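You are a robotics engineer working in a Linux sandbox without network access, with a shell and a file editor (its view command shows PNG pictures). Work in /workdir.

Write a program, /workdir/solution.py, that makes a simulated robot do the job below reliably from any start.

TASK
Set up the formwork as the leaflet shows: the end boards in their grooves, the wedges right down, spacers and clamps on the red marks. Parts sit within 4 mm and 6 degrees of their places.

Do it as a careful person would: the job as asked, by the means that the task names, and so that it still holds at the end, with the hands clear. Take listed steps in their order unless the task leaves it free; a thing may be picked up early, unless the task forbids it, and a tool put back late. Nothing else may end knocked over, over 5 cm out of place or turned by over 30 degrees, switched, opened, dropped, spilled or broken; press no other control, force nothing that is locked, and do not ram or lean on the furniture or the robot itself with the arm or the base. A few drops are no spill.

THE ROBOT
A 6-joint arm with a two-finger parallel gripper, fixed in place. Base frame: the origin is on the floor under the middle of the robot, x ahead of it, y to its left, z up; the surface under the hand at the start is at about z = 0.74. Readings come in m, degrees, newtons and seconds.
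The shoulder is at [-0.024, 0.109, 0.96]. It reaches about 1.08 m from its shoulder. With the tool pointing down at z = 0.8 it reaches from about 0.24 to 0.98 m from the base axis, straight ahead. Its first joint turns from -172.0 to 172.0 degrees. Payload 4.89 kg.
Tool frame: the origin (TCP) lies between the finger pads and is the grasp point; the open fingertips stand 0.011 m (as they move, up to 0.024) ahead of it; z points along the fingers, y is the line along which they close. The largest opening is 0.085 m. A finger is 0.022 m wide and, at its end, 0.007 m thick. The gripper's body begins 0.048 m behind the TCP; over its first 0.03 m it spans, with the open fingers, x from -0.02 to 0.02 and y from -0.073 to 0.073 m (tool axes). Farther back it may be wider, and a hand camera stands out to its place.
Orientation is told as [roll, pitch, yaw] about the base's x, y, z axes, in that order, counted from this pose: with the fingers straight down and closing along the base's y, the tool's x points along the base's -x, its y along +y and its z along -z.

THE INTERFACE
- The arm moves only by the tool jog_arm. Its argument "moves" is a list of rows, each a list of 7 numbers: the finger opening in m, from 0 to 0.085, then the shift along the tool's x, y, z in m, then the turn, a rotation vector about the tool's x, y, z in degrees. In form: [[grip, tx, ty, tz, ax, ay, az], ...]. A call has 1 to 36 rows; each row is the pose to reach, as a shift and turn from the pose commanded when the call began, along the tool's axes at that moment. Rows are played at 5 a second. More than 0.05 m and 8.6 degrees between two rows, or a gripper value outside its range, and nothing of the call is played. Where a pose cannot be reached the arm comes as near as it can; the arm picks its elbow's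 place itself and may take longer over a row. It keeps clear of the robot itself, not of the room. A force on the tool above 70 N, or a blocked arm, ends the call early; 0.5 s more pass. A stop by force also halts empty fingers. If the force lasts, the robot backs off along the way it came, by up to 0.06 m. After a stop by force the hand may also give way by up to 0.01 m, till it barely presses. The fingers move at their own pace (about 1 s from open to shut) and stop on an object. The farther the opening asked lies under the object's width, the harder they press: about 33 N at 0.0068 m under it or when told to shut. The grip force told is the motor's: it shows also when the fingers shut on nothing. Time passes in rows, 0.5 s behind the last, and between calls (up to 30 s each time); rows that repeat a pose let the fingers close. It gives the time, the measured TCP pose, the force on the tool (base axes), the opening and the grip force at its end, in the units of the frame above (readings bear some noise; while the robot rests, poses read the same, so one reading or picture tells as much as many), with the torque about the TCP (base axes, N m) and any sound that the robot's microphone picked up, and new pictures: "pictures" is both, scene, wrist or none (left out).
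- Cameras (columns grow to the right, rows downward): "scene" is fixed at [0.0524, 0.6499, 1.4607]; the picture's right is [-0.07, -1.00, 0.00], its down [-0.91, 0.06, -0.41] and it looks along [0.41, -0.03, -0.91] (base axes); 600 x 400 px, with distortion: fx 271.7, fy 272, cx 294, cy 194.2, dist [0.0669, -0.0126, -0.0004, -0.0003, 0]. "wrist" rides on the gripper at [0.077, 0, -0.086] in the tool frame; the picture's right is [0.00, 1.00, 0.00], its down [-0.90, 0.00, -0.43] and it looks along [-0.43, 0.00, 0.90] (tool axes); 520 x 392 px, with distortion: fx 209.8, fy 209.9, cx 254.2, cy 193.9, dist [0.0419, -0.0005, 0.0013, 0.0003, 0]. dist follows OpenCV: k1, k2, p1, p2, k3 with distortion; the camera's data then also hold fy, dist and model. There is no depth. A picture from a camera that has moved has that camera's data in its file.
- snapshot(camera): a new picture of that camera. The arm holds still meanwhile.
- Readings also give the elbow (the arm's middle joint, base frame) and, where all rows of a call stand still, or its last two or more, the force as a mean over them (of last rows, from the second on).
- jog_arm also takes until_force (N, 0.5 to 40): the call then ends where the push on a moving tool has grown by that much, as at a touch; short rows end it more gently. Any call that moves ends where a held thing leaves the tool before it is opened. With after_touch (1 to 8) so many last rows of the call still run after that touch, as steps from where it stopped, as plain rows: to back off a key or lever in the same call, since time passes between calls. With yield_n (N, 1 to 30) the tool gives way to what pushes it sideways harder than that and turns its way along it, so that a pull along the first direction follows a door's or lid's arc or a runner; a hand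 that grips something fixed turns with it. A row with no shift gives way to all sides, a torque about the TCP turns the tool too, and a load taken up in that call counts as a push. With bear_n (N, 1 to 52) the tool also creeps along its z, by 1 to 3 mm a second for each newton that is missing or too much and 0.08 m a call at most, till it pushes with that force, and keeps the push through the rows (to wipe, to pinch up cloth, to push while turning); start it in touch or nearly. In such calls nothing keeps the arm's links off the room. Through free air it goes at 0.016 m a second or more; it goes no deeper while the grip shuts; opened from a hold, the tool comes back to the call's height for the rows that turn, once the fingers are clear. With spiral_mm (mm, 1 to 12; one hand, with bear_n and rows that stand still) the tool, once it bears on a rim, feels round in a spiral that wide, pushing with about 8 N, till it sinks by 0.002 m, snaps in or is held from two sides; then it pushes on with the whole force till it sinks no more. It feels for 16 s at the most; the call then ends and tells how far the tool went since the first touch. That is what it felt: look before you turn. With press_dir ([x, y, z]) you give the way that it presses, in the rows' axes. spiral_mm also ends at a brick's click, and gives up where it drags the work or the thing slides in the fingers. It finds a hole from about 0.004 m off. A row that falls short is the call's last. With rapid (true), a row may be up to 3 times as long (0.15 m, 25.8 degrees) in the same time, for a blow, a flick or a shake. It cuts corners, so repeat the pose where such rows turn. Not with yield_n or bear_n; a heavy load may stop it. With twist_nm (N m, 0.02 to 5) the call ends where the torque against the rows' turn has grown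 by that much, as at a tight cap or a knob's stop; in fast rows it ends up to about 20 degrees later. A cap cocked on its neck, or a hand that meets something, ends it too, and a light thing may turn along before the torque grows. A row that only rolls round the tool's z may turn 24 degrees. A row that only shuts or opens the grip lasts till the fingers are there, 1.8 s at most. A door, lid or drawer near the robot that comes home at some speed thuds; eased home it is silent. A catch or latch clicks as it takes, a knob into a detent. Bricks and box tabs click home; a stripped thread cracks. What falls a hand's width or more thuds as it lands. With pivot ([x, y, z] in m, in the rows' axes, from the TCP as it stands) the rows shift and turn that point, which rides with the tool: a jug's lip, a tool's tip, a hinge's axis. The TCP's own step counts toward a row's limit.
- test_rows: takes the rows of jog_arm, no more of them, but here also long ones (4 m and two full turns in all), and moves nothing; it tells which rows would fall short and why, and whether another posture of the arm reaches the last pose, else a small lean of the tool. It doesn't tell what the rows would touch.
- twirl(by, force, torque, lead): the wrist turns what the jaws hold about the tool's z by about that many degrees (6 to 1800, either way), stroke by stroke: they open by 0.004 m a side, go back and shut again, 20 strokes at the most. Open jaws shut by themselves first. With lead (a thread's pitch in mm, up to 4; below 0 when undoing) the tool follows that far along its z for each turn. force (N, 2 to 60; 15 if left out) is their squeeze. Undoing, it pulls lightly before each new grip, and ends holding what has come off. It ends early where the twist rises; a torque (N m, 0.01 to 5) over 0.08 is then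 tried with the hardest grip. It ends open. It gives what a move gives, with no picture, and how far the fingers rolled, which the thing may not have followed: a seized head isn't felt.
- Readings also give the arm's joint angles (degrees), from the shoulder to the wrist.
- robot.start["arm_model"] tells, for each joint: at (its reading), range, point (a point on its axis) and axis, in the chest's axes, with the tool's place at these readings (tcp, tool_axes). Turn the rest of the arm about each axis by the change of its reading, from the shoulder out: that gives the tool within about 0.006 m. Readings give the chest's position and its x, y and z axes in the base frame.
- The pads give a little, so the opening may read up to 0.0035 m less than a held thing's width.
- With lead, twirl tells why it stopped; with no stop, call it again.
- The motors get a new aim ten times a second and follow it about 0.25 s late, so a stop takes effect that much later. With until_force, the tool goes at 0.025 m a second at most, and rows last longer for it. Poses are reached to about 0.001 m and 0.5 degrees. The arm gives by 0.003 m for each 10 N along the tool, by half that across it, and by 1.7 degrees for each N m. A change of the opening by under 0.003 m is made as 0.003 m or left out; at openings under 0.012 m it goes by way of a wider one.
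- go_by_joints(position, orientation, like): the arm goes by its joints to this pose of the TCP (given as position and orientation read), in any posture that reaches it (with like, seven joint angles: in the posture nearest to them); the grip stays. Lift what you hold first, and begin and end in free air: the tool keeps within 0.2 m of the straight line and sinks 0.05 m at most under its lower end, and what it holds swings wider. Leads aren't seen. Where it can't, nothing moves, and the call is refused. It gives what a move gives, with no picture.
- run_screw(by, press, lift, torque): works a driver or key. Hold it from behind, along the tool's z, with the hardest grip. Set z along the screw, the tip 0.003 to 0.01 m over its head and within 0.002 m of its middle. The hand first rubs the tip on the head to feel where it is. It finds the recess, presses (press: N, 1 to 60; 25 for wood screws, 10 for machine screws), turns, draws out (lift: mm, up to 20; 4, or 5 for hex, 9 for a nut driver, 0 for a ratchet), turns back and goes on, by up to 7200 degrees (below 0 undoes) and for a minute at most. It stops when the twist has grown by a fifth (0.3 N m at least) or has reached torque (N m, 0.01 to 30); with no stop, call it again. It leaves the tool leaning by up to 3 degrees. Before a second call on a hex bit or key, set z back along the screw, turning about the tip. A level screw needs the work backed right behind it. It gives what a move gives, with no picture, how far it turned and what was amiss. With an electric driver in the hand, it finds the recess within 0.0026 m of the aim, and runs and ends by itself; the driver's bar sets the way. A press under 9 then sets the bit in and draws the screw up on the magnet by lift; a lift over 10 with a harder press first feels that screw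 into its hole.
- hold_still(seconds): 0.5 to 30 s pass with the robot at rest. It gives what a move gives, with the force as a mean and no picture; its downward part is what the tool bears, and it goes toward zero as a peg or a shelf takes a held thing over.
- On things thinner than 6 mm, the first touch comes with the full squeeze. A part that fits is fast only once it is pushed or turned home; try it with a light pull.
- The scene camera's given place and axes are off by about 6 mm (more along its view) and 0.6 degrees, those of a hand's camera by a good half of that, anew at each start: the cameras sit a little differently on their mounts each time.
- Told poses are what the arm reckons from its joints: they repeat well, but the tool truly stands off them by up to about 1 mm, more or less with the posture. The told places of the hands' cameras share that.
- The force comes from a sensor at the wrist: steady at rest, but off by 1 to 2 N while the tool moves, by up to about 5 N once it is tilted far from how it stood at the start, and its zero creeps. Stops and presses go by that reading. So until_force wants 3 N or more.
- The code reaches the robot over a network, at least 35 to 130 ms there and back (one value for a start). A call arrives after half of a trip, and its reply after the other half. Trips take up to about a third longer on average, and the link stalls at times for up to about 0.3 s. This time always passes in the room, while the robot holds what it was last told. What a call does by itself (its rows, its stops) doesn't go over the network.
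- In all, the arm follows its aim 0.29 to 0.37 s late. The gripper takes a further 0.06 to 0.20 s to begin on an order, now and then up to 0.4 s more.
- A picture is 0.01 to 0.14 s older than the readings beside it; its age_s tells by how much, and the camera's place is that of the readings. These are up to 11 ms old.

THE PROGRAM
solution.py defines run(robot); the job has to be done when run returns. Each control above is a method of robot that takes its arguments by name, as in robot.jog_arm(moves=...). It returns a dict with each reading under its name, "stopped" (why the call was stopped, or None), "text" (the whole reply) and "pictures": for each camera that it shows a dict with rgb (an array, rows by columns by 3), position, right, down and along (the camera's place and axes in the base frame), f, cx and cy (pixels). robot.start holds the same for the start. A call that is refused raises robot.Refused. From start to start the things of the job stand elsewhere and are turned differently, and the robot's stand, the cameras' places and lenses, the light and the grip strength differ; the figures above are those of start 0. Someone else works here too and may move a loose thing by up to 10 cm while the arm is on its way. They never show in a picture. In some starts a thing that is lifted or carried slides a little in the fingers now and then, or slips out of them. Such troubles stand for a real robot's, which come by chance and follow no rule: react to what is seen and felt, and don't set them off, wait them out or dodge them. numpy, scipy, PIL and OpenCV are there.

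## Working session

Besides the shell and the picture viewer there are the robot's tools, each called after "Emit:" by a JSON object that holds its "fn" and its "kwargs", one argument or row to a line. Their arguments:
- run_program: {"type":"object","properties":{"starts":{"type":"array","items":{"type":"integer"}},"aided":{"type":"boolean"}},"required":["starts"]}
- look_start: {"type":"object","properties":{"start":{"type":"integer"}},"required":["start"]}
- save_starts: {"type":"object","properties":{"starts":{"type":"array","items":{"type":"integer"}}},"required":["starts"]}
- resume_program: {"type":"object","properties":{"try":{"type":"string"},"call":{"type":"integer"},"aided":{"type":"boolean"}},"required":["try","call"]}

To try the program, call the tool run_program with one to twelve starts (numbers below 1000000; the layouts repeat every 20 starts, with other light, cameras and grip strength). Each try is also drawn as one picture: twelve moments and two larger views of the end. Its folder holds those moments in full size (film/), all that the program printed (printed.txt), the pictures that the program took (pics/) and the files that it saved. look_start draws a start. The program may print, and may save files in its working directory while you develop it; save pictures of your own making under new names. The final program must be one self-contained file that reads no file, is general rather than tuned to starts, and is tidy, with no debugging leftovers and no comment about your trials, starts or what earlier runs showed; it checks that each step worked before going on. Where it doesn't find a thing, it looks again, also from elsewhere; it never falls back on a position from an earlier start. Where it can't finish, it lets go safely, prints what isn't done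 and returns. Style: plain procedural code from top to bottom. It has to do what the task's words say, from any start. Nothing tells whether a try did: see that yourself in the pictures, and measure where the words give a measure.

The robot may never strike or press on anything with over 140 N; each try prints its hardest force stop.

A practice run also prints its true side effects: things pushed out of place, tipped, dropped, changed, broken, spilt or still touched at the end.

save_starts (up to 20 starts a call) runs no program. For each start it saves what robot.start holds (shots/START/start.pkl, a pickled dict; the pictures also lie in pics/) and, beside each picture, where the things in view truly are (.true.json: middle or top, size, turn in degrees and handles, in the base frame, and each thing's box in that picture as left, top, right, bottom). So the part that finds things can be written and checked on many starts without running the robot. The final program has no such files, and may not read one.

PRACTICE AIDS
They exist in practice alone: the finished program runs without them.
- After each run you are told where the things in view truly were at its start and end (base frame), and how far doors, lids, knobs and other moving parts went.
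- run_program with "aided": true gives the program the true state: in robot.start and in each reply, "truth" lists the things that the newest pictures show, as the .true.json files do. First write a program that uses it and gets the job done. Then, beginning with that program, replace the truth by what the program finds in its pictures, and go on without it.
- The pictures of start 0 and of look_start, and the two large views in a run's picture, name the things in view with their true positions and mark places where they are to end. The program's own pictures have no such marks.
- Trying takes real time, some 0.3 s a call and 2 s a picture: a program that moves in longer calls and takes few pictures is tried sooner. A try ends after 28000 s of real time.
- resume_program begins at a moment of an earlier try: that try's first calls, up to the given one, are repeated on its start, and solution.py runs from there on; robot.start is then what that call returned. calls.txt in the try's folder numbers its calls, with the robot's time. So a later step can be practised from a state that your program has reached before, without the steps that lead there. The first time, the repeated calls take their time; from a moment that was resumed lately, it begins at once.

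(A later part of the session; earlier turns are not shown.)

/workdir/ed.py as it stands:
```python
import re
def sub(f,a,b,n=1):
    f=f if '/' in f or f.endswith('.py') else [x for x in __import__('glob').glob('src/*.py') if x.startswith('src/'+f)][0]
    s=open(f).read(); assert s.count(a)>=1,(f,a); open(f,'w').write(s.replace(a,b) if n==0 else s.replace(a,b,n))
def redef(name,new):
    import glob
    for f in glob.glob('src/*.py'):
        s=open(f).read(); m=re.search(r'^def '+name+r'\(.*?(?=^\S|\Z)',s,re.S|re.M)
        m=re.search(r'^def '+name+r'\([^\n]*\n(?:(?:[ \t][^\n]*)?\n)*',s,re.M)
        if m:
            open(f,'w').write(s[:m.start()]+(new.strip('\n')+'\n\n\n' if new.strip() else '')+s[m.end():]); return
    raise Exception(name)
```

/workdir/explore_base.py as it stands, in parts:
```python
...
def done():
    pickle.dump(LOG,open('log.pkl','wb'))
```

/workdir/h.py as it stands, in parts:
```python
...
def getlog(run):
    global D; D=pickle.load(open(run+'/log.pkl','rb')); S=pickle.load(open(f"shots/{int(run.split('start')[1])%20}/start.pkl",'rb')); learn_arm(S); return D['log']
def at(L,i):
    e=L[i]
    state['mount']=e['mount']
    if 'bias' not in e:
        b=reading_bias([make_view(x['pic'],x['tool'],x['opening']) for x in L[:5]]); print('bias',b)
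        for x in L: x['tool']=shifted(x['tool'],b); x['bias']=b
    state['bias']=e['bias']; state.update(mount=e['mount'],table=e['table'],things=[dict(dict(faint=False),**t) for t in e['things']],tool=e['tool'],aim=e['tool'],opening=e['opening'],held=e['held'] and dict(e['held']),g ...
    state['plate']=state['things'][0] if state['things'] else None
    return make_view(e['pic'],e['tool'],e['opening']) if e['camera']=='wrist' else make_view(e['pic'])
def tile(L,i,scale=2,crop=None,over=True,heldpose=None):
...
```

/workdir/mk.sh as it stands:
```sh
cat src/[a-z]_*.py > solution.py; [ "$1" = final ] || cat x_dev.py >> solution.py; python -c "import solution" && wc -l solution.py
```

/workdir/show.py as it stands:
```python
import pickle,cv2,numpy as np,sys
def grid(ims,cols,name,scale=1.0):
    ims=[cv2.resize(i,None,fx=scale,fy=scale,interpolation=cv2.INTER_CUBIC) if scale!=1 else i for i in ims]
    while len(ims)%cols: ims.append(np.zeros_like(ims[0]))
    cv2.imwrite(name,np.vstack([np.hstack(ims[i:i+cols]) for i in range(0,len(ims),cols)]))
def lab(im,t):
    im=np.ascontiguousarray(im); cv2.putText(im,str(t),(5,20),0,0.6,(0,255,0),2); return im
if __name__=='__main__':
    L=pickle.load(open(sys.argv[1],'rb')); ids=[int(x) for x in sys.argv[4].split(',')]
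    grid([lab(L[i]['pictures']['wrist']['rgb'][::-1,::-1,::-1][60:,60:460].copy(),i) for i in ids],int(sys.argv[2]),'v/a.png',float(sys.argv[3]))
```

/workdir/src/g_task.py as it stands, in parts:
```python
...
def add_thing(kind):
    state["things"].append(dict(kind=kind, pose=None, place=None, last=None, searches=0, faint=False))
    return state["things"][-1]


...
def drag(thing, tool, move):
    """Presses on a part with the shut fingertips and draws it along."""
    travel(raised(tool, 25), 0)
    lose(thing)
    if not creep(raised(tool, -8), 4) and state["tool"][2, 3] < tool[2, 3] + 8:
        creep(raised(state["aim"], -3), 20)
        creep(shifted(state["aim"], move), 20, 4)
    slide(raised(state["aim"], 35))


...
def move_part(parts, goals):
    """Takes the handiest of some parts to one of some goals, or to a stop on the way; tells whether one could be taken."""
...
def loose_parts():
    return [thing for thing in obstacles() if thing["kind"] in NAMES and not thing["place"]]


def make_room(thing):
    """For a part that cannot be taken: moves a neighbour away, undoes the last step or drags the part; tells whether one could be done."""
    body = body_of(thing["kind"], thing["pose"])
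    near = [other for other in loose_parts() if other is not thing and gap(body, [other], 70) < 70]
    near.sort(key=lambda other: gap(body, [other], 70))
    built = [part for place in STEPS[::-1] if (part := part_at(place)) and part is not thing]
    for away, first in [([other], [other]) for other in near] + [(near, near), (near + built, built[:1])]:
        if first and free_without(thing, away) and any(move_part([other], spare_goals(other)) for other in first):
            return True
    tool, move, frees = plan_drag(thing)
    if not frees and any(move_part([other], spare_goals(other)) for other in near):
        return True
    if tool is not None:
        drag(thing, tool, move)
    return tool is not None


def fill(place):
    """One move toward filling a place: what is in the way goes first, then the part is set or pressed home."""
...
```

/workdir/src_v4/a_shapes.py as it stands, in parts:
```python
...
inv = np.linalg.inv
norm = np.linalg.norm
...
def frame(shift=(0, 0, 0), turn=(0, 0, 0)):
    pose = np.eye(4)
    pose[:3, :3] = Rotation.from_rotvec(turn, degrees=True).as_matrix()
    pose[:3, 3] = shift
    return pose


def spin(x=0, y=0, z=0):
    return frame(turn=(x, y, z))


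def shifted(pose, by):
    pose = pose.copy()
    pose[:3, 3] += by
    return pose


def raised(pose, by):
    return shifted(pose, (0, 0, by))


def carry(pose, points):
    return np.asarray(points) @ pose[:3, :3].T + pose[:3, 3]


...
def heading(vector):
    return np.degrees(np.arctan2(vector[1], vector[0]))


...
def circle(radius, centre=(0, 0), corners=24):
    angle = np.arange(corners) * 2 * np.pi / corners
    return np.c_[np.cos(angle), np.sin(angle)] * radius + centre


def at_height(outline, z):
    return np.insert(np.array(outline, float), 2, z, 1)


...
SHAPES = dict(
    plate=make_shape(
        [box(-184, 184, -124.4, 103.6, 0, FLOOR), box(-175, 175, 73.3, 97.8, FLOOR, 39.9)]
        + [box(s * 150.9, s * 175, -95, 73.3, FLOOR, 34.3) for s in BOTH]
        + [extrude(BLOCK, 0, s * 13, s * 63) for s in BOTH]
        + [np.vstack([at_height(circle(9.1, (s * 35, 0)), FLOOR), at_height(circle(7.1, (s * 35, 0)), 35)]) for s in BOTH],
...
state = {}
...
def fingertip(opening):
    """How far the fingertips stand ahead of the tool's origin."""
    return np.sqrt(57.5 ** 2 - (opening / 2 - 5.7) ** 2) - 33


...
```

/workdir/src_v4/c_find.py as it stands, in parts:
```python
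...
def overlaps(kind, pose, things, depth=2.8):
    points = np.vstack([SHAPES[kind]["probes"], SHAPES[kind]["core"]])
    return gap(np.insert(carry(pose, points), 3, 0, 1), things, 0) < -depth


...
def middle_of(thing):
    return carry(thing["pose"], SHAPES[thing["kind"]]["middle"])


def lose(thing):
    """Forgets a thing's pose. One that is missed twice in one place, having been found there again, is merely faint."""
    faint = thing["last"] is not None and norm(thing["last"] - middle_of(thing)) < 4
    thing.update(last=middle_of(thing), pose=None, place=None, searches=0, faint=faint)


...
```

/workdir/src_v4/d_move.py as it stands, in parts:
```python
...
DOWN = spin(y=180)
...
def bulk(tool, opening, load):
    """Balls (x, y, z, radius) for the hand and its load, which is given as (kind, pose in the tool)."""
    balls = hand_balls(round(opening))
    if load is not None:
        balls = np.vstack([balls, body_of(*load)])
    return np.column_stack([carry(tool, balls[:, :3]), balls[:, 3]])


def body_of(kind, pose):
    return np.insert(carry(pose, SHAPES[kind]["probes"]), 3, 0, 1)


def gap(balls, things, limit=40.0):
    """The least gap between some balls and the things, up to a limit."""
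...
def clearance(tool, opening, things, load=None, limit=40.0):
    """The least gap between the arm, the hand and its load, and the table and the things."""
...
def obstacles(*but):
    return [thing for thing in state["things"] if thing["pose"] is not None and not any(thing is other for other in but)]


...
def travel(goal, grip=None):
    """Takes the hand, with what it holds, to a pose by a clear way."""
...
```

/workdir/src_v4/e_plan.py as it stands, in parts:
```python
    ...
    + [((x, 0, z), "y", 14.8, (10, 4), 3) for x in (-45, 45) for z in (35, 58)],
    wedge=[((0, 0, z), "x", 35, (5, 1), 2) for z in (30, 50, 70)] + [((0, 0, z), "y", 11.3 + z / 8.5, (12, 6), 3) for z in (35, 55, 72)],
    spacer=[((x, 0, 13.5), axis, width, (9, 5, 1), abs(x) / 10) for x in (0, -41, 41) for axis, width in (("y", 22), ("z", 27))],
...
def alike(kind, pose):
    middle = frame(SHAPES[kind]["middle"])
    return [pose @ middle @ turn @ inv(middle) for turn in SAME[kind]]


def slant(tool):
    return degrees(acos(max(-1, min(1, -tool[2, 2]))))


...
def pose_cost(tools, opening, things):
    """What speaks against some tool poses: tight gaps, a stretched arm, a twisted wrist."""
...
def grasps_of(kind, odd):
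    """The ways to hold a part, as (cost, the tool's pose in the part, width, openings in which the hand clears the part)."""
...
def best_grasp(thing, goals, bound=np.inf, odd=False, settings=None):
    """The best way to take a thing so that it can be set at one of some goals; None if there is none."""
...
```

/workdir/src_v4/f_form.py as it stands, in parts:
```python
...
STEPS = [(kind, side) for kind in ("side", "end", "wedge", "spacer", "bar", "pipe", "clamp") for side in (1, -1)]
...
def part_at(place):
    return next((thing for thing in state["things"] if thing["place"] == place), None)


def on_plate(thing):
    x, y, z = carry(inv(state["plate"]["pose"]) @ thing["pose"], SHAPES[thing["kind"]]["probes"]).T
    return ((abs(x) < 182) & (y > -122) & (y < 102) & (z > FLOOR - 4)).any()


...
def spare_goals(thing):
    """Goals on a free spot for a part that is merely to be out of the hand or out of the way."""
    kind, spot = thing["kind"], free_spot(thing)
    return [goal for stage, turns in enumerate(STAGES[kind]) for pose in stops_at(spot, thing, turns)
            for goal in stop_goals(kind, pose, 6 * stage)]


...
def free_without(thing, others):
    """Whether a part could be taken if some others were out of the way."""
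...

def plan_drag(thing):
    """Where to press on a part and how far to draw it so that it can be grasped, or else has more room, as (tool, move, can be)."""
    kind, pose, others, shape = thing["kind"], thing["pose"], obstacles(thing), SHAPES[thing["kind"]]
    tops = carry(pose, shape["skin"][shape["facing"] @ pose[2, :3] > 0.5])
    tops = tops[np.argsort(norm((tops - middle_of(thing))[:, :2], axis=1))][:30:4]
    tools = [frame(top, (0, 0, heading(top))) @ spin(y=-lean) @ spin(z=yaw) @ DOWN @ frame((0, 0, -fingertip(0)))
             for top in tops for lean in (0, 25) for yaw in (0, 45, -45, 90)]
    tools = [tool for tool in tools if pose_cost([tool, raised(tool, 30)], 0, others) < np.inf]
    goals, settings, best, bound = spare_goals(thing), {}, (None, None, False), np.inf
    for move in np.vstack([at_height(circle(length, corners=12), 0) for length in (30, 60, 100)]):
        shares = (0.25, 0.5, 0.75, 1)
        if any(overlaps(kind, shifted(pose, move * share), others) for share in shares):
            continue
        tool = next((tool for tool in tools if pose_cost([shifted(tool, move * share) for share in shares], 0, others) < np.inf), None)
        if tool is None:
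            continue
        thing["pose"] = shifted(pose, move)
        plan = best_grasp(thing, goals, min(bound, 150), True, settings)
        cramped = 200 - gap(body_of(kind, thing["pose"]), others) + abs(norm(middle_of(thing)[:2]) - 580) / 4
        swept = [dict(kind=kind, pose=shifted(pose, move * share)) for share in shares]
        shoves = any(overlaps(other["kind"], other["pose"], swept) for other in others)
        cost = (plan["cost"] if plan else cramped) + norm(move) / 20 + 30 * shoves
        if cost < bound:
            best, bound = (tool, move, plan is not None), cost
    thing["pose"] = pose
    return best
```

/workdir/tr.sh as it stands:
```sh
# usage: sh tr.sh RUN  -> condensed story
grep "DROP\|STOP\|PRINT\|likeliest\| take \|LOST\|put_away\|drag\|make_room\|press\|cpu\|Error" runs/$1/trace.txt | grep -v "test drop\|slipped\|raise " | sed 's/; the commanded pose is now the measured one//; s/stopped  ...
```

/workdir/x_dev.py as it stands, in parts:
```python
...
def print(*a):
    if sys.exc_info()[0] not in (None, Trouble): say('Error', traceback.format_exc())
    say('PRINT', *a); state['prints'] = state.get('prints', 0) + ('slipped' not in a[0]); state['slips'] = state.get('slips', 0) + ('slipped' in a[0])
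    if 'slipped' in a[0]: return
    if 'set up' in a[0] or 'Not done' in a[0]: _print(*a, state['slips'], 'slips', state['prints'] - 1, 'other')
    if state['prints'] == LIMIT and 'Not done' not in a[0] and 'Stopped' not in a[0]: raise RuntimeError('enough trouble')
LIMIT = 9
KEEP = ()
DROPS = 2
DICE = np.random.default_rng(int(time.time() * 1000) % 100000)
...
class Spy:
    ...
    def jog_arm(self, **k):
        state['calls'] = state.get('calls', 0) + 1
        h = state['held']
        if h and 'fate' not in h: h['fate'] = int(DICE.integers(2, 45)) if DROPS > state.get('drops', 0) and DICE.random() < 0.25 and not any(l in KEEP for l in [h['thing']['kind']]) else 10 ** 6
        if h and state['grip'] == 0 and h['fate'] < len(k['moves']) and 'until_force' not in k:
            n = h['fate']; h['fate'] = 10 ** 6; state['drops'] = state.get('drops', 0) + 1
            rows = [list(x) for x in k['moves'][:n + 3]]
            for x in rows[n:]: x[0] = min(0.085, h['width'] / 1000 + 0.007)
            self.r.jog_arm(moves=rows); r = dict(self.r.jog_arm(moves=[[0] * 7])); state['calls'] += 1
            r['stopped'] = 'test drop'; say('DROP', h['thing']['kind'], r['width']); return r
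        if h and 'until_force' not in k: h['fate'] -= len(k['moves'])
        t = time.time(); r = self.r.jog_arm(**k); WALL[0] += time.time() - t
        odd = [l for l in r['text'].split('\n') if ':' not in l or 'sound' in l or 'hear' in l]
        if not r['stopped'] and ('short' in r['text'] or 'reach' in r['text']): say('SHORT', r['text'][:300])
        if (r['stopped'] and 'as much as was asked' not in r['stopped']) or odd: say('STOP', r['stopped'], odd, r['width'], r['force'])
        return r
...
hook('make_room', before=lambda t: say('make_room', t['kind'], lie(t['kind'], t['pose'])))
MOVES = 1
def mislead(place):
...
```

```bash
cd /workdir; sh tr.sh 023_start307; for s in 80 81 82 83 84 85 86; do echo == $s; sh tr.sh 023_start$s | grep -v likeliest; done
```

```text
[284 p35] DROP end 0.0
[329 p40] likeliest 5 0.76 end [-125 -0 55] up[-0.0, -0.0, 1]
[370 p45] likeliest 5 0.76 end [-125 -2 55] up[-0.0, -0.0, 1]
[389 p47] DROP (moved) wedge [333 135 49. ] up[0.0, -0.0, 1] -> [296. 188. 49.] up[0.0, -0.0, 1]
[443 p53] review wedge LOST [296. 188. 6] [-0. -0. 6]
[443 p53] PRINT wedge: things are not where they were
[461 p57] likeliest 4 0.68 wedge [333 135 49. ] up[-0.0, -0.0, 1]
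[498 p62] likeliest 5 0.70 wedge [333 135 49. ] up[-0.0, -0.0, 1]
[530 p65] DROP wedge 0.0
[565 p70] likeliest 5 0.79 wedge [0 -2 28] up[-0.0, 1.0, 0.06]
[606 p75] likeliest 5 0.81 wedge [0 -2 28] up[-0.0, 1.0, 0.06]
[626 p77] make_room wedge [0 -2 28] up[-0.0, 1.0, 0.06]
[626 p77] make_room wedge [0 -2 28] up[-0.0, 1.0, 0.06]
[626 p77] PRINT wedge: it cannot be taken as it lies
[637 p79] make_room wedge [0 -2 28] up[-0.0, 1.0, 0.06]
[637 p79] make_room wedge [0 -2 28] up[-0.0, 1.0, 0.06]
[637 p79] PRINT wedge: it cannot be taken as it lies
[648 p81] make_room wedge [0 -2 28] up[-0.0, 1.0, 0.06]
[648 p81] make_room wedge [0 -2 28] up[-0.0, 1.0, 0.06]
[648 p81] PRINT wedge: it cannot be taken as it lies
[659 p83] make_room wedge [0 -2 28] up[-0.0, 1.0, 0.06]
[659 p83] make_room wedge [0 -2 28] up[-0.0, 1.0, 0.06]
[659 p83] PRINT wedge: it cannot be taken as it lies
[670 p85] make_room wedge [0 -2 28] up[-0.0, 1.0, 0.06]
[670 p85] make_room wedge [0 -2 28] up[-0.0, 1.0, 0.06]
[670 p85] PRINT wedge: it cannot be taken as it lies
[681 p87] make_room wedge [0 -2 28] up[-0.0, 1.0, 0.06]
[681 p87] make_room wedge [0 -2 28] up[-0.0, 1.0, 0.06]
[681 p87] PRINT wedge: it cannot be taken as it lies
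[692 p89] make_room wedge [0 -2 28] up[-0.0, 1.0, 0.06]
[692 p89] make_room wedge [0 -2 28] up[-0.0, 1.0, 0.06]
[692 p89] PRINT wedge: it cannot be taken as it lies
[703 p91] make_room wedge [0 -2 28] up[-0.0, 1.0, 0.06]
[703 p91] make_room wedge [0 -2 28] up[-0.0, 1.0, 0.06]
[703 p91] PRINT wedge: it cannot be taken as it lies
RuntimeError: enough trouble
[703 p91] cpu 220 wall jog/snap [455. 108.]
== 80
[209 p27] DROP end 0.0
[649 p79] DROP (moved) pipe [261 -86 34] up[0.0, -0.0, 1] -> [264 -160 34] up[-0.0, -0.0, 1]
[654 p80] review pipe LOST [264 -160 -0] [-0. 0. -10]
[654 p80] PRINT pipe: things are not where they were
[891 p112] PRINT The formwork is set up.
[891 p112] cpu 169 wall jog/snap [671. 123.]
== 81
[327 p41] DROP (moved) wedge [341 168 49] up[0.0, 0.0, 1] -> [281 122 49] up[-0.0, -0.0, 1]
[332 p42] review wedge LOST [281 122 6] [-0. 0. 16]
[332 p42] PRINT wedge: things are not where they were
[568 p70] DROP bar 0.0
[705 p87] take bar [-408 -68 20] up[-0.07, -0.5, -0.86] cost 8 slant 4 10 26.4
[725 p88] DROP bar 0.0
[989 p132] take bar [-10. -32 47] up[0.04, 0.14, 0.99] cost 14 slant 20 10 17.4
[1195 p156] PRINT The formwork is set up.
[1195 p156] cpu 267 wall jog/snap [851. 165.]
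== 82
[208 p27] DROP end 0.0
[504 p64] DROP (moved) spacer [243 -53 13] up[0.0, -0.0, 1] -> [245 -69 13] up[-0.0, -0.0, 1]
[509 p65] review spacer LOST [245 -69 -0. ] [-0. 0. 36.]
[509 p65] PRINT spacer: things are not where they were
[704 p88] DROP bar 0.0
[810 p100] take bar [-1. -3 50] up[0.01, 0.89, 0.45] cost 9 slant 1 10 17.4
[1019 p125] PRINT The formwork is set up.
[1019 p125] cpu 218 wall jog/snap [756. 139.]
== 83
[210 p27] DROP side 0.0
[327 p39] take side [-107. 22 49] up[0.02, -1.0, 0.02] cost 36 slant 31 69 85
[403 p46] DROP side 0.0
[522 p58] take side [-142 -14 47] up[0.03, -1.0, -0.01] cost 36 slant 43 69 85
[586 p64] take side [189 -300 149] up[1.0, 0.0, 0] cost 11 slant 45 20 36.8
[641 p69] take side [-140 -270 149] up[-1.0, 0.0, 0] cost 11 slant 60 20 36.8
[726 p79] DROP (moved) end [281. 2 34] up[-0.0, -0.0, 1] -> [290 11 34] up[-0.0, -0.0, 1]
[732 p80] review end LOST [290 11 0. ] [-0. 0. 9]
[732 p80] PRINT end board: things are not where they were
[1190 p133] STOP row 16: the held thing left the tool ['heard: thud'] 0 [-1.1, -1.8, 1]
[1347 p160] take pipe [491 -26 12] up[-1.0, -0.0, -0] cost 27 slant 0 25 41
[1399 p166] take pipe [340 -271 12] up[-1.0, -0.0, 0] cost 15 slant 38 25 41
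[1536 p181] PRINT The formwork is set up.
[1536 p181] cpu 335 wall jog/snap [1074. 203.]
== 84
[227 p28] STOP row 6: the held thing left the tool [] 0 [0.5, -0.2, -0]
[334 p41] DROP end 0.0
[427 p53] DROP (moved) end [280 43 35. ] up[-0.0, 0.0, 1] -> [353 33 35] up[-0.0, 0.0, 1]
[431 p54] review end LOST [353 33 0] [0. 0 -123]
[431 p54] PRINT end board: things are not where they were
[566 p72] STOP row 5: the held thing left the tool [] 0 [-0.6, 0.2, -1]
[674 p85] DROP end 0.0
[770 p97] take end [-215 35. 28] up[0.32, -0.94, 0.08] cost 33 slant 12 69 85
[828 p103] take end [-230. -269 57] up[1.0, -0.0, -0] cost 10 slant 53 14 30.8
[848 p104] STOP row 5: the held thing left the tool [] 0 [2.3, 1.0, -0]
[1382 p171] PRINT The formwork is set up.
[1382 p171] cpu 310 wall jog/snap [964. 184.]
== 85
[163 p21] DROP (moved) side [-210 -92 34] up[-0.0, 0.0, 1] -> [-225 -173 34] up[-0.0, -0.0, 1]
[167 p22] review side LOST [-225. -173 0. ] [-0. 0. 112]
[167 p22] PRINT side board: things are not where they were
[690 p80] DROP pipe 0.0
[816 p97] take pipe [429 56. 12] up[-1.0, -0.0, 0] cost 24 slant 23 25 41
[1015 p118] PRINT The formwork is set up.
[1015 p118] cpu 200 wall jog/snap [744. 134.]
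== 86
[298 p37] DROP end 0.0
[386 p49] DROP (moved) end [258 15 34] up[-0.0, -0.0, 1] -> [290 50. 34] up[-0.0, -0.0, 1]
[392 p50] review end LOST [290 50. -0. ] [-0. 0. 173]
[392 p50] PRINT end board: things are not where they were
[579 p74] DROP wedge 0.0
[669 p86] take wedge [39 -60 98] up[-0.0, 1.0, 0.06] cost 20 slant 19 35 51
[719 p91] press wedge
[1132 p138] PRINT The formwork is set up.
[1132 p138] cpu 242 wall jog/snap [793. 150.]
```

```bash
cd /workdir && cat > t43.py <<'E'
exec(open('h.py').read())
L=getlog('runs/023_start307')
at(L,77); P=state['plate']['pose']
w=[t for t in loose_parts() if on_plate(t)][0]
print((inv(P)@w['pose']).round(2))
others=obstacles(w)
res=[]
for pose in alike('wedge',w['pose']):
    for cost,grasp,width,openings in grasps_of('wedge',False)+grasps_of('wedge',True):
        tool=pose@grasp
        if tool[2,2]<-0.4:
            c=clearance(tool,openings[-1],others,limit=10)
            b=bulk(tool,openings[-1],None)
            who=min(others,key=lambda o:gap(b,[o],20))
            res.append((c,slant(tool),grasp[:3,3].round(),width,openings[-1],who['kind'],who['place']))
for r in sorted(res,key=lambda r:-r[0])[:12]: print(r)
built=[part for place in STEPS[::-1] if (part:=part_at(place))]
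print(free_without(w,built), plan_drag(w))
print(best_grasp(built[0],spare_goals(built[0]),odd=True))
cv2.imwrite('v/a.png',np.hstack([tile(L,i,2,(100,420,40,290)) for i in (75,76)]))
E
python t43.py
```

```text
Traceback (most recent call last):
  File "/workdir/t43.py", line 4, in <module>
    w=[t for t in loose_parts() if on_plate(t)][0]
      ~~~~~~~~~~~~~~~~~~~~~~~~~~~~~~~~~~~~~~~~~^^^
IndexError: list index out of range
```

View /workdir/v/a.png

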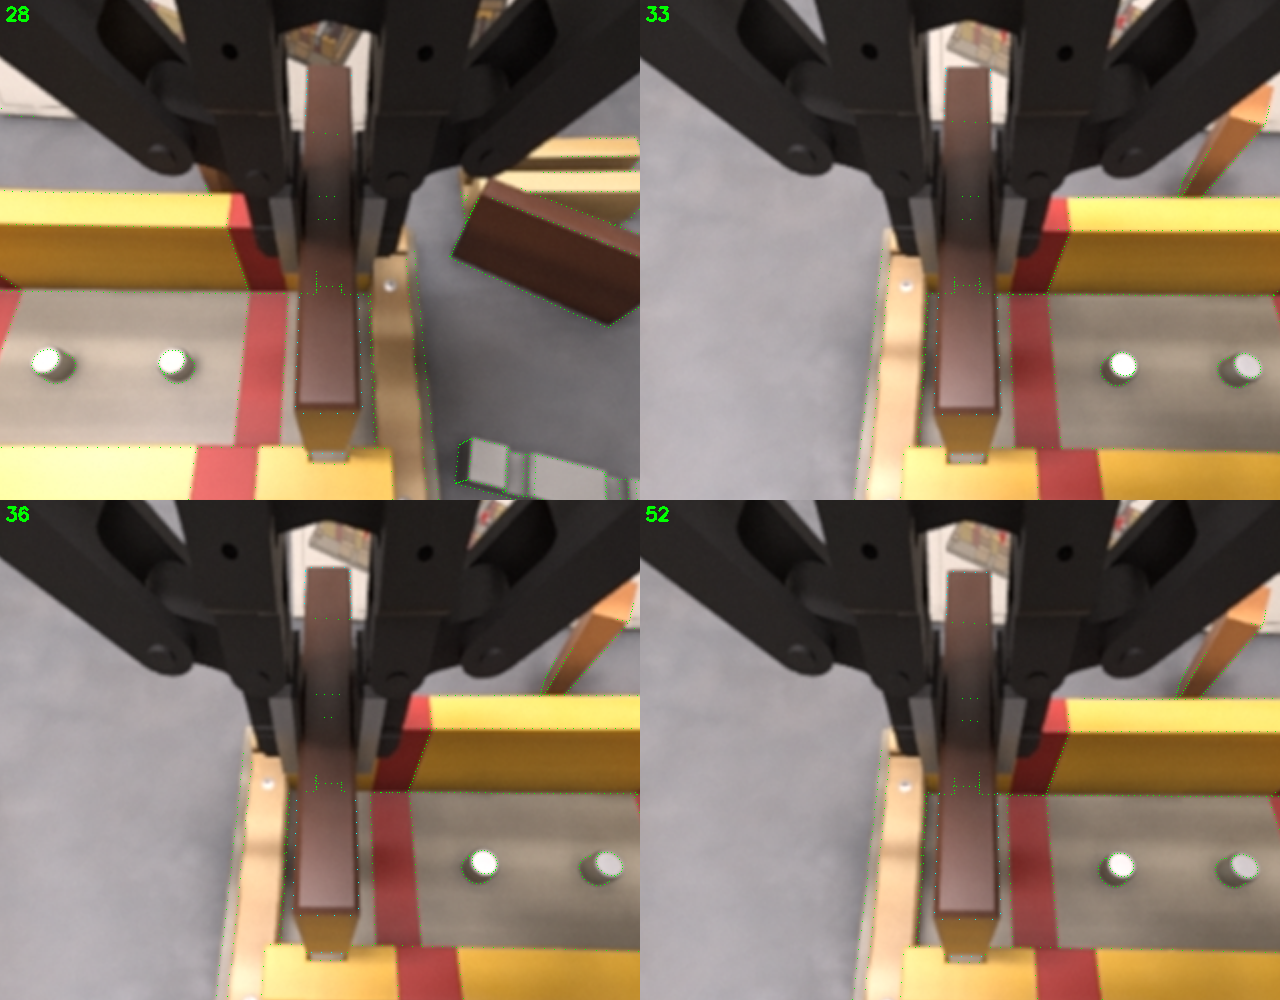

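```bash
cd /workdir && sed -i 's/\bNAMES\b/TNAMES/g' h.py && python t43.py
```

```text
[[ -0.83   0.03  -0.56  23.97]
 [ -0.56  -0.05   0.83 -37.44]
 [ -0.     1.     0.06  26.35]
 [  0.     0.     0.     1.  ]]
(np.float64(-2.372988168143735), 18.411649848243265, array([ 0., 22., 44.]), 35, 42, 'plate', None)
(np.float64(-2.523588009647021), 10.91169031799664, array([ 0., 26., 70.]), 35, 42, 'plate', None)
(np.float64(-2.523588009647021), 10.91169031799664, array([ -0., -26.,  70.]), 35, 42, 'plate', None)
(np.float64(-4.172096573846215), 11.588496237010606, array([ 0., 18., 55.]), 35, 42, 'plate', None)
(np.float64(-4.172096573846215), 11.588496237010606, array([ -0., -18.,  55.]), 35, 42, 'plate', None)
(np.float64(-4.563223022375629), 3.4119050995094384, array([ 0., 22., 50.]), 35, 42, 'plate', None)
(np.float64(-4.563223022375629), 3.4119050995094384, array([ -0., -22.,  50.]), 35, 42, 'plate', None)
(np.float64(-4.723588991203449), 11.588496237010606, array([ 0., 22., 56.]), 35, 42, 'plate', None)
(np.float64(-4.723588991203449), 11.588496237010606, array([ -0., -22.,  56.]), 35, 42, 'plate', None)
(np.float64(-4.807137579680923), 3.4119050995094384, array([ 0., 18., 50.]), 35, 42, 'plate', None)
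(np.float64(-4.807137579680923), 3.4119050995094384, array([ -0., -18.,  50.]), 35, 42, 'plate', None)
(np.float64(-4.823987001920861), 26.58844287515286, array([ -0., -19.,  41.]), 35, 42, 'side', ('side', 1))
False (None, None, False)
{'thing': {'faint': False, 'kind': 'wedge', 'pose': array([[  0.71,   0.7 ,  -0.04, 472.1 ],
       [ -0.7 ,   0.71,  -0.04, 504.81],
       [ -0.  ,   0.06,   1.  , 760.84],
       [  0.  ,   0.  ,   0.  ,   1.  ]]), 'place': ('wedge', 1), 'last': array([681.29, 629.17, 782.07]), 'searches': 0, 'let_go': array([[  0.71,   0.71,  -0.04, 472.5 ],
       [ -0.71,   0.71,  -0.04, 504.72],
       [ -0.  ,   0.06,   1.  , 760.84],
       [  0.  ,   0.  ,   0.  ,   1.  ]]), 'told': 1}, 'cost': np.float64(1.8762044710536807), 'turn': array([[ 1., -0., -0.,  0.],
       [-0.,  1.,  0.,  0.],
       [-0., -0.,  1.,  0.],
       [ 0.,  0.,  0.,  1.]]), 'grasp': array([[-0.  , -1.  ,  0.  , -0.  ],
       [-1.  ,  0.  ,  0.  , -7.  ],
       [-0.  ,  0.  , -1.  , 86.28],
       [ 0.  ,  0.  ,  0.  ,  1.  ]]), 'width': 35, 'opening': 51}
```

View /workdir/v/a.png

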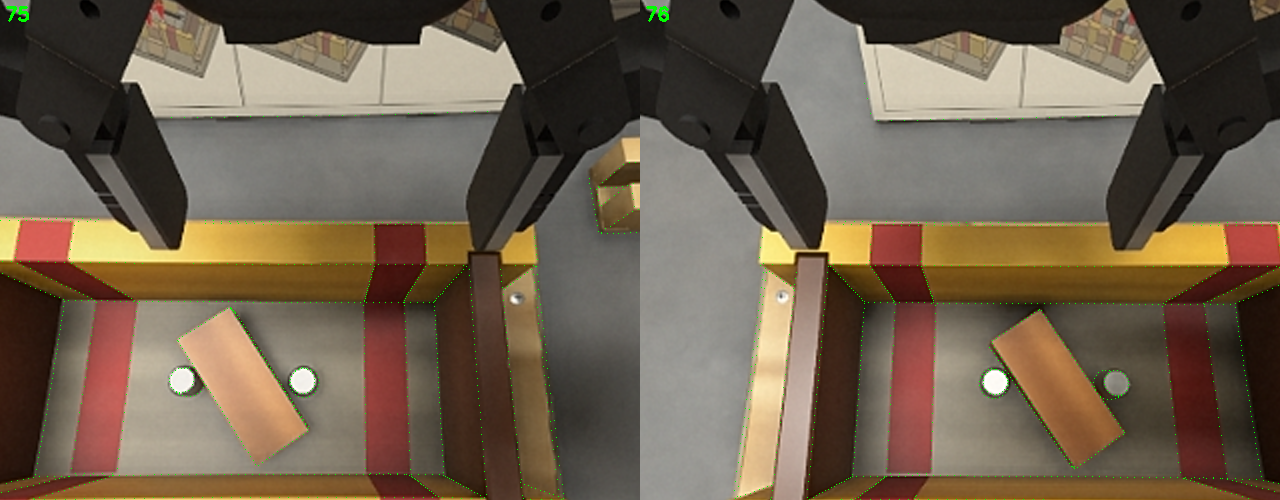

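```bash
cd /workdir && cat t29.py | head -50; cat > /tmp/e.py <<'E'
from ed import *
sub('e','''wedge=[((0, 0, z), "x", 35, (5, 1), 2) for z in (30, 50, 70)] + [((0, 0, z), "y", 11.3 + z / 8.5, (12, 6), 3) for z in (35, 55, 72)],''',
'''wedge=[((0, 0, z), "x", 35, (5, 1), 2 + abs(z - 50) ** 3 / 9000) for z in (8, 18, 30, 40, 50, 60, 70, 80, 86)]
    + [((0, 0, z), "y", 11.3 + z / 8.5, (12, 6), 3) for z in (35, 55, 72)],''')
redef('plan_drag','''def plan_drag(thing):
    """Where to press on a part and how far to draw it so that it can be grasped, or else has more room, as (tool, move, can be).

    A part that no move is sure to free is drawn another way each time, also a little against the plate's pins and rails.
    """
    kind, pose, others, shape = thing["kind"], thing["pose"], obstacles(thing), SHAPES[thing["kind"]]
    tops = carry(pose, shape["skin"][shape["facing"] @ pose[2, :3] > 0.5])
    tops = tops[np.argsort(norm((tops - middle_of(thing))[:, :2], axis=1))][:30:4]
    tools = [frame(top, (0, 0, heading(top))) @ spin(y=-lean) @ spin(z=yaw) @ DOWN @ frame((0, 0, -fingertip(0)))
             for top in tops for lean in (0, 25) for yaw in (0, 45, -45, 90)]
    tools = [tool for tool in tools if pose_cost([tool, raised(tool, 30)], 0, others) < np.inf]
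    goals, settings, best, bound = spare_goals(thing), {}, (None, None, False), np.inf
    dice = np.random.default_rng(int(state["reply"]["clock"]))
    for move in np.vstack([at_height(circle(length, corners=12), 0) for length in (15, 30, 60, 100)]):
        shares = (0.25, 0.5, 0.75, 1)
        firm = obstacles(thing, state["plate"]) if norm(move) < 20 else others
        if any(overlaps(kind, shifted(pose, move * share), firm) for share in shares):
            continue
        tool = next((tool for tool in tools if pose_cost([shifted(tool, move * share) for share in shares], 0, others) < np.inf), None)
        if tool is None:
            continue
        thing["pose"] = shifted(pose, move)
        plan = None if overlaps(kind, thing["pose"], others) else best_grasp(thing, goals, min(bound, 150), True, settings)
        cramped = 200 - gap(body_of(kind, thing["pose"]), others) + abs(norm(middle_of(thing)[:2]) - 580) / 4 + dice.uniform(0, 20)
        swept = [dict(kind=kind, pose=shifted(pose, move * share)) for share in shares]
        shoves = any(overlaps(other["kind"], other["pose"], swept) for other in obstacles(thing, state["plate"]))
        cost = (plan["cost"] if plan else cramped) + norm(move) / 20 + 30 * shoves
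        if cost < bound:
            best, bound = (tool, move, plan is not None), cost
    thing["pose"] = pose
    return best
''')
E
PYTHONPATH=. python /tmp/e.py; sed -i 's/^at(L,77);/at(L,77); state["reply"]=dict(clock=1);/' t43.py; python t43.py 2>&1 | head -24 | cut -c1-200
```

```text
src=open('t20.py').read()
src=src.replace("if plan is None: out.append('NONE'); break","""if plan is None:
            NAMES.update(side=1,end=1,wedge=1,spacer=1,bar=1,pipe=1,clamp=1)
            near=sorted((round(gap(body_of(kind,t['pose']),[o],99)),o['kind']) for o in obstacles(t))[:2]
            d=plan_drag(t); out.append(f"NONE {near} spare={bool(best_grasp(t,spare_goals(t),150,True))} drag={d and d[1]}")
            if d[0] is None: break
            t['pose']=shifted(t['pose'],d[1]); continue""").replace('range(5)','range(7)')
exec(src)
[[ -0.83   0.03  -0.56  23.97]
 [ -0.56  -0.05   0.83 -37.44]
 [ -0.     1.     0.06  26.35]
 [  0.     0.     0.     1.  ]]
(np.float64(-2.372988168143735), 18.411649848243265, array([ 0., 22., 44.]), 35, 42, 'plate', None)
(np.float64(-2.523588009647021), 10.91169031799664, array([ 0., 26., 70.]), 35, 42, 'plate', None)
(np.float64(-2.523588009647021), 10.91169031799664, array([ -0., -26.,  70.]), 35, 42, 'plate', None)
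(np.float64(-2.721156491086738), 18.411649848243265, array([ 0., 22., 74.]), 35, 42, 'plate', None)
(np.float64(-2.805639516952244), 11.588496237010606, array([ 0., 22., 46.]), 35, 42, 'plate', None)
(np.float64(-2.805639516952244), 11.588496237010606, array([ -0., -22.,  46.]), 35, 42, 'plate', None)
(np.float64(-2.8472194485685094), 26.58844287515286, array([ -0., -16.,  17.]), 35, 42, 'plate', None)
(np.float64(-2.896223886082936), 26.58844287515286, array([ -0., -19.,  19.]), 35, 42, 'plate', None)
(np.float64(-2.9876664652578278), 3.4119050995094384, array([ 0., 18., 40.]), 35, 42, 'plate', None)
(np.float64(-2.9876664652578278), 3.4119050995094384, array([ -0., -18.,  40.]), 35, 42, 'plate', None)
(np.float64(-3.0000297537007015), 18.411649848243265, array([ 0., 18., 75.]), 35, 42, 'side', ('side', 1))
(np.float64(-3.233014832389319), 33.41162226194519, array([ 0., 19., 75.]), 35, 42, 'side', ('side', 1))
True (array([[ -0.65,  -0.76,   0.  , 496.53],
       [ -0.76,   0.65,   0.  , 585.4 ],
       [ -0.  ,   0.  ,  -1.  , 800.11],
       [  0.  ,   0.  ,   0.  ,   1.  ]]), array([-7.5 , 12.99,  0.  ]), False)
{'thing': {'faint': False, 'kind': 'wedge', 'pose': array([[  0.71,   0.7 ,  -0.04, 472.1 ],
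       [ -0.7 ,   0.71,  -0.04, 504.81],
       [ -0.  ,   0.06,   1.  , 760.84],
       [  0.  ,   0.  ,   0.  ,   1.  ]]), 'place': ('wedge', 1), 'last': array([681.29, 629.17, 782.07]), 'searches': 0, 'let_go': array([[  0.71,   0.71,  -0.04, 472.5 ],
```

```bash
cd /workdir && cat mkres.py; cat > /tmp/e.py <<'E'
from ed import *
redef('make_room','''def make_room(thing):
    """For a part that cannot be taken: moves a neighbour away, drags the part or undoes the last step; tells whether one could be done."""
    body = body_of(thing["kind"], thing["pose"])
    near = [other for other in loose_parts() if other is not thing and gap(body, [other], 70) < 70]
    near.sort(key=lambda other: gap(body, [other], 70))
    for away in [[other] for other in near] + [near]:
        if away and free_without(thing, away) and move_aside(away):
            return True
    tool, move, frees = plan_drag(thing)
    if not frees and move_aside(near):
        return True
    built = [part for place in STEPS[::-1] if (part := part_at(place)) and part is not thing]
    if (tool is None or thing["drags"] > 2) and built and free_without(thing, near + built) and move_aside(built[:1]):
        return True
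    if tool is not None:
        drag(thing, tool, move)
    return tool is not None
''')
sub('g','def make_room(thing):','''def move_aside(parts):
    """Puts the first of some parts that can be taken on a free spot; tells whether there was one."""
    return any(move_part([thing], spare_goals(thing)) for thing in parts)


def make_room(thing):''')
sub('g','searches=0, faint=False))','searches=0, drags=0, faint=False))')
sub('g','''    travel(raised(tool, 25), 0)
    lose(thing)''','''    thing["drags"] += 1
    travel(raised(tool, 25), 0)
    lose(thing)''')
E
PYTHONPATH=. python /tmp/e.py; sed -i 's/dict(faint=False)/dict(faint=False,drags=0)/' h.py; tail -3 runs/023_start307/calls.txt
```

```text
# usage: mkres.py 011_start10 [picture index]  -> solution.py that resumes with that knowledge
import sys,os,pickle,numpy as np
run=sys.argv[1]; D=pickle.load(open(f'runs/{run}/log.pkl','rb')); i=int(sys.argv[2]) if len(sys.argv)>2 else -1
e=D['log'][i]; things=D['things'] if i==-1 else e['things']
os.system('sh mk.sh'); exec(open('src/a_shapes.py').read())
learn_arm(pickle.load(open(f"shots/{int(run.split('start')[1])%20}/start.pkl",'rb')))
def lit(x):
    if isinstance(x,np.ndarray): return f'np.array({x.tolist()})'
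    if isinstance(x,dict): return '{'+', '.join(f'{k!r}: {lit(v)}' for k,v in x.items())+'}'
    if isinstance(x,list): return '['+', '.join(map(lit,x))+']'
    return repr(float(x)) if isinstance(x,np.floating) else repr(x)
open('solution.py','a').write(f'''
def learn_arm(start): state.update({lit(dict(arm=state['arm'],mount=e['mount'],bias=e['bias'],table=e['table']))})
def survey():
    state['things'] = {lit(things)}; state['plate'] = state['things'][0]
    for t in state['things']: t.setdefault('searches', 0)
def note(reply, _note=note):
    return _note(reply if 'position' in reply else state['robot'].jog_arm(moves=[[0.085, 0, 0, 0, 0, 0, 0]]))
''')
print('call',e['calls']); os.system(f'tail -2 runs/{run}/calls.txt | cut -c1-150')
243 700.4 s snapshot
244 702.7 s jog_arm
245 702.8 s snapshot
```

```bash
cd /workdir && sed -i "s/t.setdefault('searches', 0)/t.setdefault('searches', 0); t.setdefault('drags', 0)/" mkres.py && sed -i 's/^DROPS = 2/DROPS = 0/; s/^MOVES = 1/MOVES = 0/' x_dev.py && python mkres.py 023_start307
```

```text
2043 solution.py
244 702.7 s jog_arm
245 702.8 s snapshot
call 245
```

Emit:
{"fn": "resume_program", "kwargs": {
  "try": "023_start307",
  "call": 245,
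  "aided": true
}}

```text
start 307: the program ran to its end; ended at 1957 s after 491 calls; force stops 0; side effects: none; picture: runs/024_start307/film.png
truly, at the start (base frame, m): side board middle [0.274, 0.717, 0.775], turned -133.0 degrees; end board middle [0.664, 0.388, 0.775], turned 36.0 degrees; oak wedge middle [0.682, 0.629, 0.782], turned 30.0 degrees; bar spacer middle [0.439, 0.296, 0.753], turned 79.0 degrees; reinforcing bar middle [0.14, 0.858, 0.757], turned -29.0 degrees; duct pipe middle [0.563, 0.311, 0.775], turned 160.0 degrees; form clamp middle [0.875, 0.365, 0.761], turned -63.0 degrees; side board middle [0.405, 0.774, 0.775], turned 43.0 degrees; end board middle [0.754, 0.422, 0.775], turned 36.0 degrees; oak wedge middle [0.834, 0.447, 0.788], turned -43.0 degrees; bar spacer middle [0.7, 0.278, 0.753], turned -139.0 degrees; reinforcing bar middle [0.176, 0.838, 0.757], turned -29.0 degrees; duct pipe middle [0.914, 0.487, 0.775], turned -22.0 degrees; form clamp middle [0.669, 0.16, 0.761], turned -37.0 degrees
truly, at the end (base frame, m): side board middle [0.546, 0.631, 0.796], turned -45.0 degrees; end board middle [0.59, 0.499, 0.796], turned 135.0 degrees; oak wedge middle [0.472, 0.503, 0.804], turned 135.0 degrees; bar spacer middle [0.441, 0.647, 0.774], turned 45.0 degrees; reinforcing bar middle [0.484, 0.57, 0.783], turned -135.0 degrees; duct pipe middle [0.527, 0.562, 0.796], turned -170.0 degrees; form clamp middle [0.562, 0.527, 0.824], turned -45.0 degrees; side board middle [0.458, 0.543, 0.796], turned 135.0 degrees; end board middle [0.413, 0.675, 0.796], turned 135.0 degrees; oak wedge middle [0.418, 0.557, 0.804], turned -45.0 degrees; bar spacer middle [0.563, 0.526, 0.774], turned -135.0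 degrees; reinforcing bar middle [0.519, 0.604, 0.783], turned -135.0 degrees; duct pipe middle [0.477, 0.612, 0.796], turned -5.0 degrees; form clamp middle [0.442, 0.647, 0.824], turned -45.0 degrees; leaflet middle [0.772, 0.738, 0.873], turned -44.0 degrees; wedge stand middle [0.809, 0.471, 0.758], turned -43.0 degrees
The formwork is set up. 0 slips 0 other
```

```bash
cd /workdir && sh tr.sh 024_start307; grep " take " runs/024_start307/trace.txt | cut -c1-70 | head -24
```

```text
[703 p0] make_room wedge [0 -2 28] up[-0.0, 1.0, 0.06]
[703 p0] drag wedge [0 -2 28] up[-0.0, 1.0, 0.06] [7 -13. 0. ]
[744 p5] likeliest 5 0.79 wedge [5. -3 28] up[-0.0, 1.0, 0.06]
[783 p10] likeliest 5 0.81 wedge [5. -2 28] up[-0.0, 1.0, 0.06]
[783 p10] make_room wedge [5. -2 28] up[-0.0, 1.0, 0.06]
[783 p10] drag wedge [5. -2 28] up[-0.0, 1.0, 0.06] [-13. 7 0. ]
[835 p15] likeliest 5 0.77 wedge [-0 -3 28] up[-0.0, 1.0, 0.06]
[877 p20] likeliest 5 0.79 wedge [-0 -3 28] up[-0.0, 1.0, 0.06]
[877 p20] make_room wedge [-0 -3 28] up[-0.0, 1.0, 0.06]
[877 p20] drag wedge [-0 -3 28] up[-0.0, 1.0, 0.06] [0. 15. 0.]
[934 p25] likeliest 5 0.78 wedge [-7 7. 28] up[-0.0, 1.0, 0.06]
[975 p30] likeliest 5 0.82 wedge [-7 7 29. ] up[-0.0, 1.0, 0.06]
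[975 p30] make_room wedge [-7 7 29. ] up[-0.0, 1.0, 0.06]
[975 p30] take wedge [37 -81 63] up[0.0, 0.06, 1] cost 1 slant 3 35 51
[1039 p36] make_room wedge [-7 6 29. ] up[-0.0, 1.0, 0.06]
[1091 p42] make_room wedge [-7 6 28] up[-0.0, 1.0, 0.06]
[1144 p48] make_room wedge [-7 7 28] up[-0.0, 1.0, 0.06]
[1207 p54] make_room wedge [-7 7 28] up[-0.0, 1.0, 0.06]
[1274 p60] take wedge [-7 6 28] up[-0.0, 1.0, 0.06] cost 15 slant 19 35 51
[1527 p91] take wedge [-139 -210. 7] up[0.0, -1.0, 0.06] cost 25 slant 3 35 51
[1574 p97] take wedge [-109 -269 7] up[0.0, -1.0, 0.06] cost 13 slant 57 35 51
[1956 p142] PRINT The formwork is set up.
[1956 p142] cpu 175 wall jog/snap [939. 137.]
[975 c75 p30] take wedge [ 37.7 -81.2  63.7] up[0.0, 0.06, 1.0] cost 1
[1039 c95 p36] take end [-125.    -2.8   55.7] up[-0.0, 0.0, 1.0] cost
[1091 c115 p42] take end [124.5  -1.   55.8] up[0.0, -0.0, 1.0] cost 0
[1144 c135 p48] take side [ -0.1 -63.3  55.9] up[-0.0, 0.0, 1.0] cost 
[1207 c155 p54] take side [-0.5 61.7 55.9] up[0.0, 0.0, 1.0] cost 0.6 
[1274 c176 p60] take wedge [-7.1  6.9 28.1] up[-0.0, 1.0, 0.06] cost 1
[1322 c196 p66] take side [-259.5 -299.8   34.6] up[0.0, -0.0, 1.0] co
[1364 c215 p71] take side [ 340.1 -329.7   34.9] up[-0.0, -0.0, 1.0] c
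[1409 c235 p76] take end [ 309.7 -240.4   34.8] up[0.0, -0.0, 1.0] cos
[1450 c254 p81] take end [   9.4 -240.2   34.7] up[0.0, -0.0, 1.0] cos
[1491 c274 p86] take wedge [-110.6 -269.6   42.6] up[0.0, 0.0, 1.0] co
[1527 c293 p91] take wedge [-139.8 -210.     7.1] up[0.0, -1.0, 0.06] 
[1574 c313 p97] take wedge [-109.8 -269.4    7.5] up[0.0, -1.0, 0.06] 
[1618 c332 p102] take spacer [358.2 -78.1  13.4] up[0.0, 0.0, 1.0] cos
[1660 c351 p107] take spacer [ 160.9 -249.9   13.4] up[0.0, -0.0, 1.0]
[1702 c370 p112] take bar [-408.7  -53.3   16.6] up[-0.0, -0.0, 1.0] c
[1749 c390 p117] take bar [-448.   -64.2   16.6] up[-0.0, 0.0, 1.0] co
[1791 c409 p122] take pipe [ 238.5 -151.7   34.9] up[0.0, -0.0, 1.0] c
[1829 c429 p127] take pipe [361.9 221.   35. ] up[0.0, 0.0, 1.0] cost 
[1871 c450 p132] take clamp [420.8 106.4  20.9] up[0.0, -0.0, 1.0] cos
[1912 c470 p137] take clamp [ 419.4 -183.6   20.5] up[0.0, -0.0, 1.0] 
```

```bash
cd /workdir && sed -i 's/^DROPS = 0/DROPS = 3/; s/^MOVES = 0/MOVES = 1/' x_dev.py && sed -i 's/DICE.random() < 0.25 and/DICE.random() < 0.2 and/; s/^KEEP = ()/KEEP = ("side", "end")/' x_dev.py && sh mk.sh
```

```text
2043 solution.py
```

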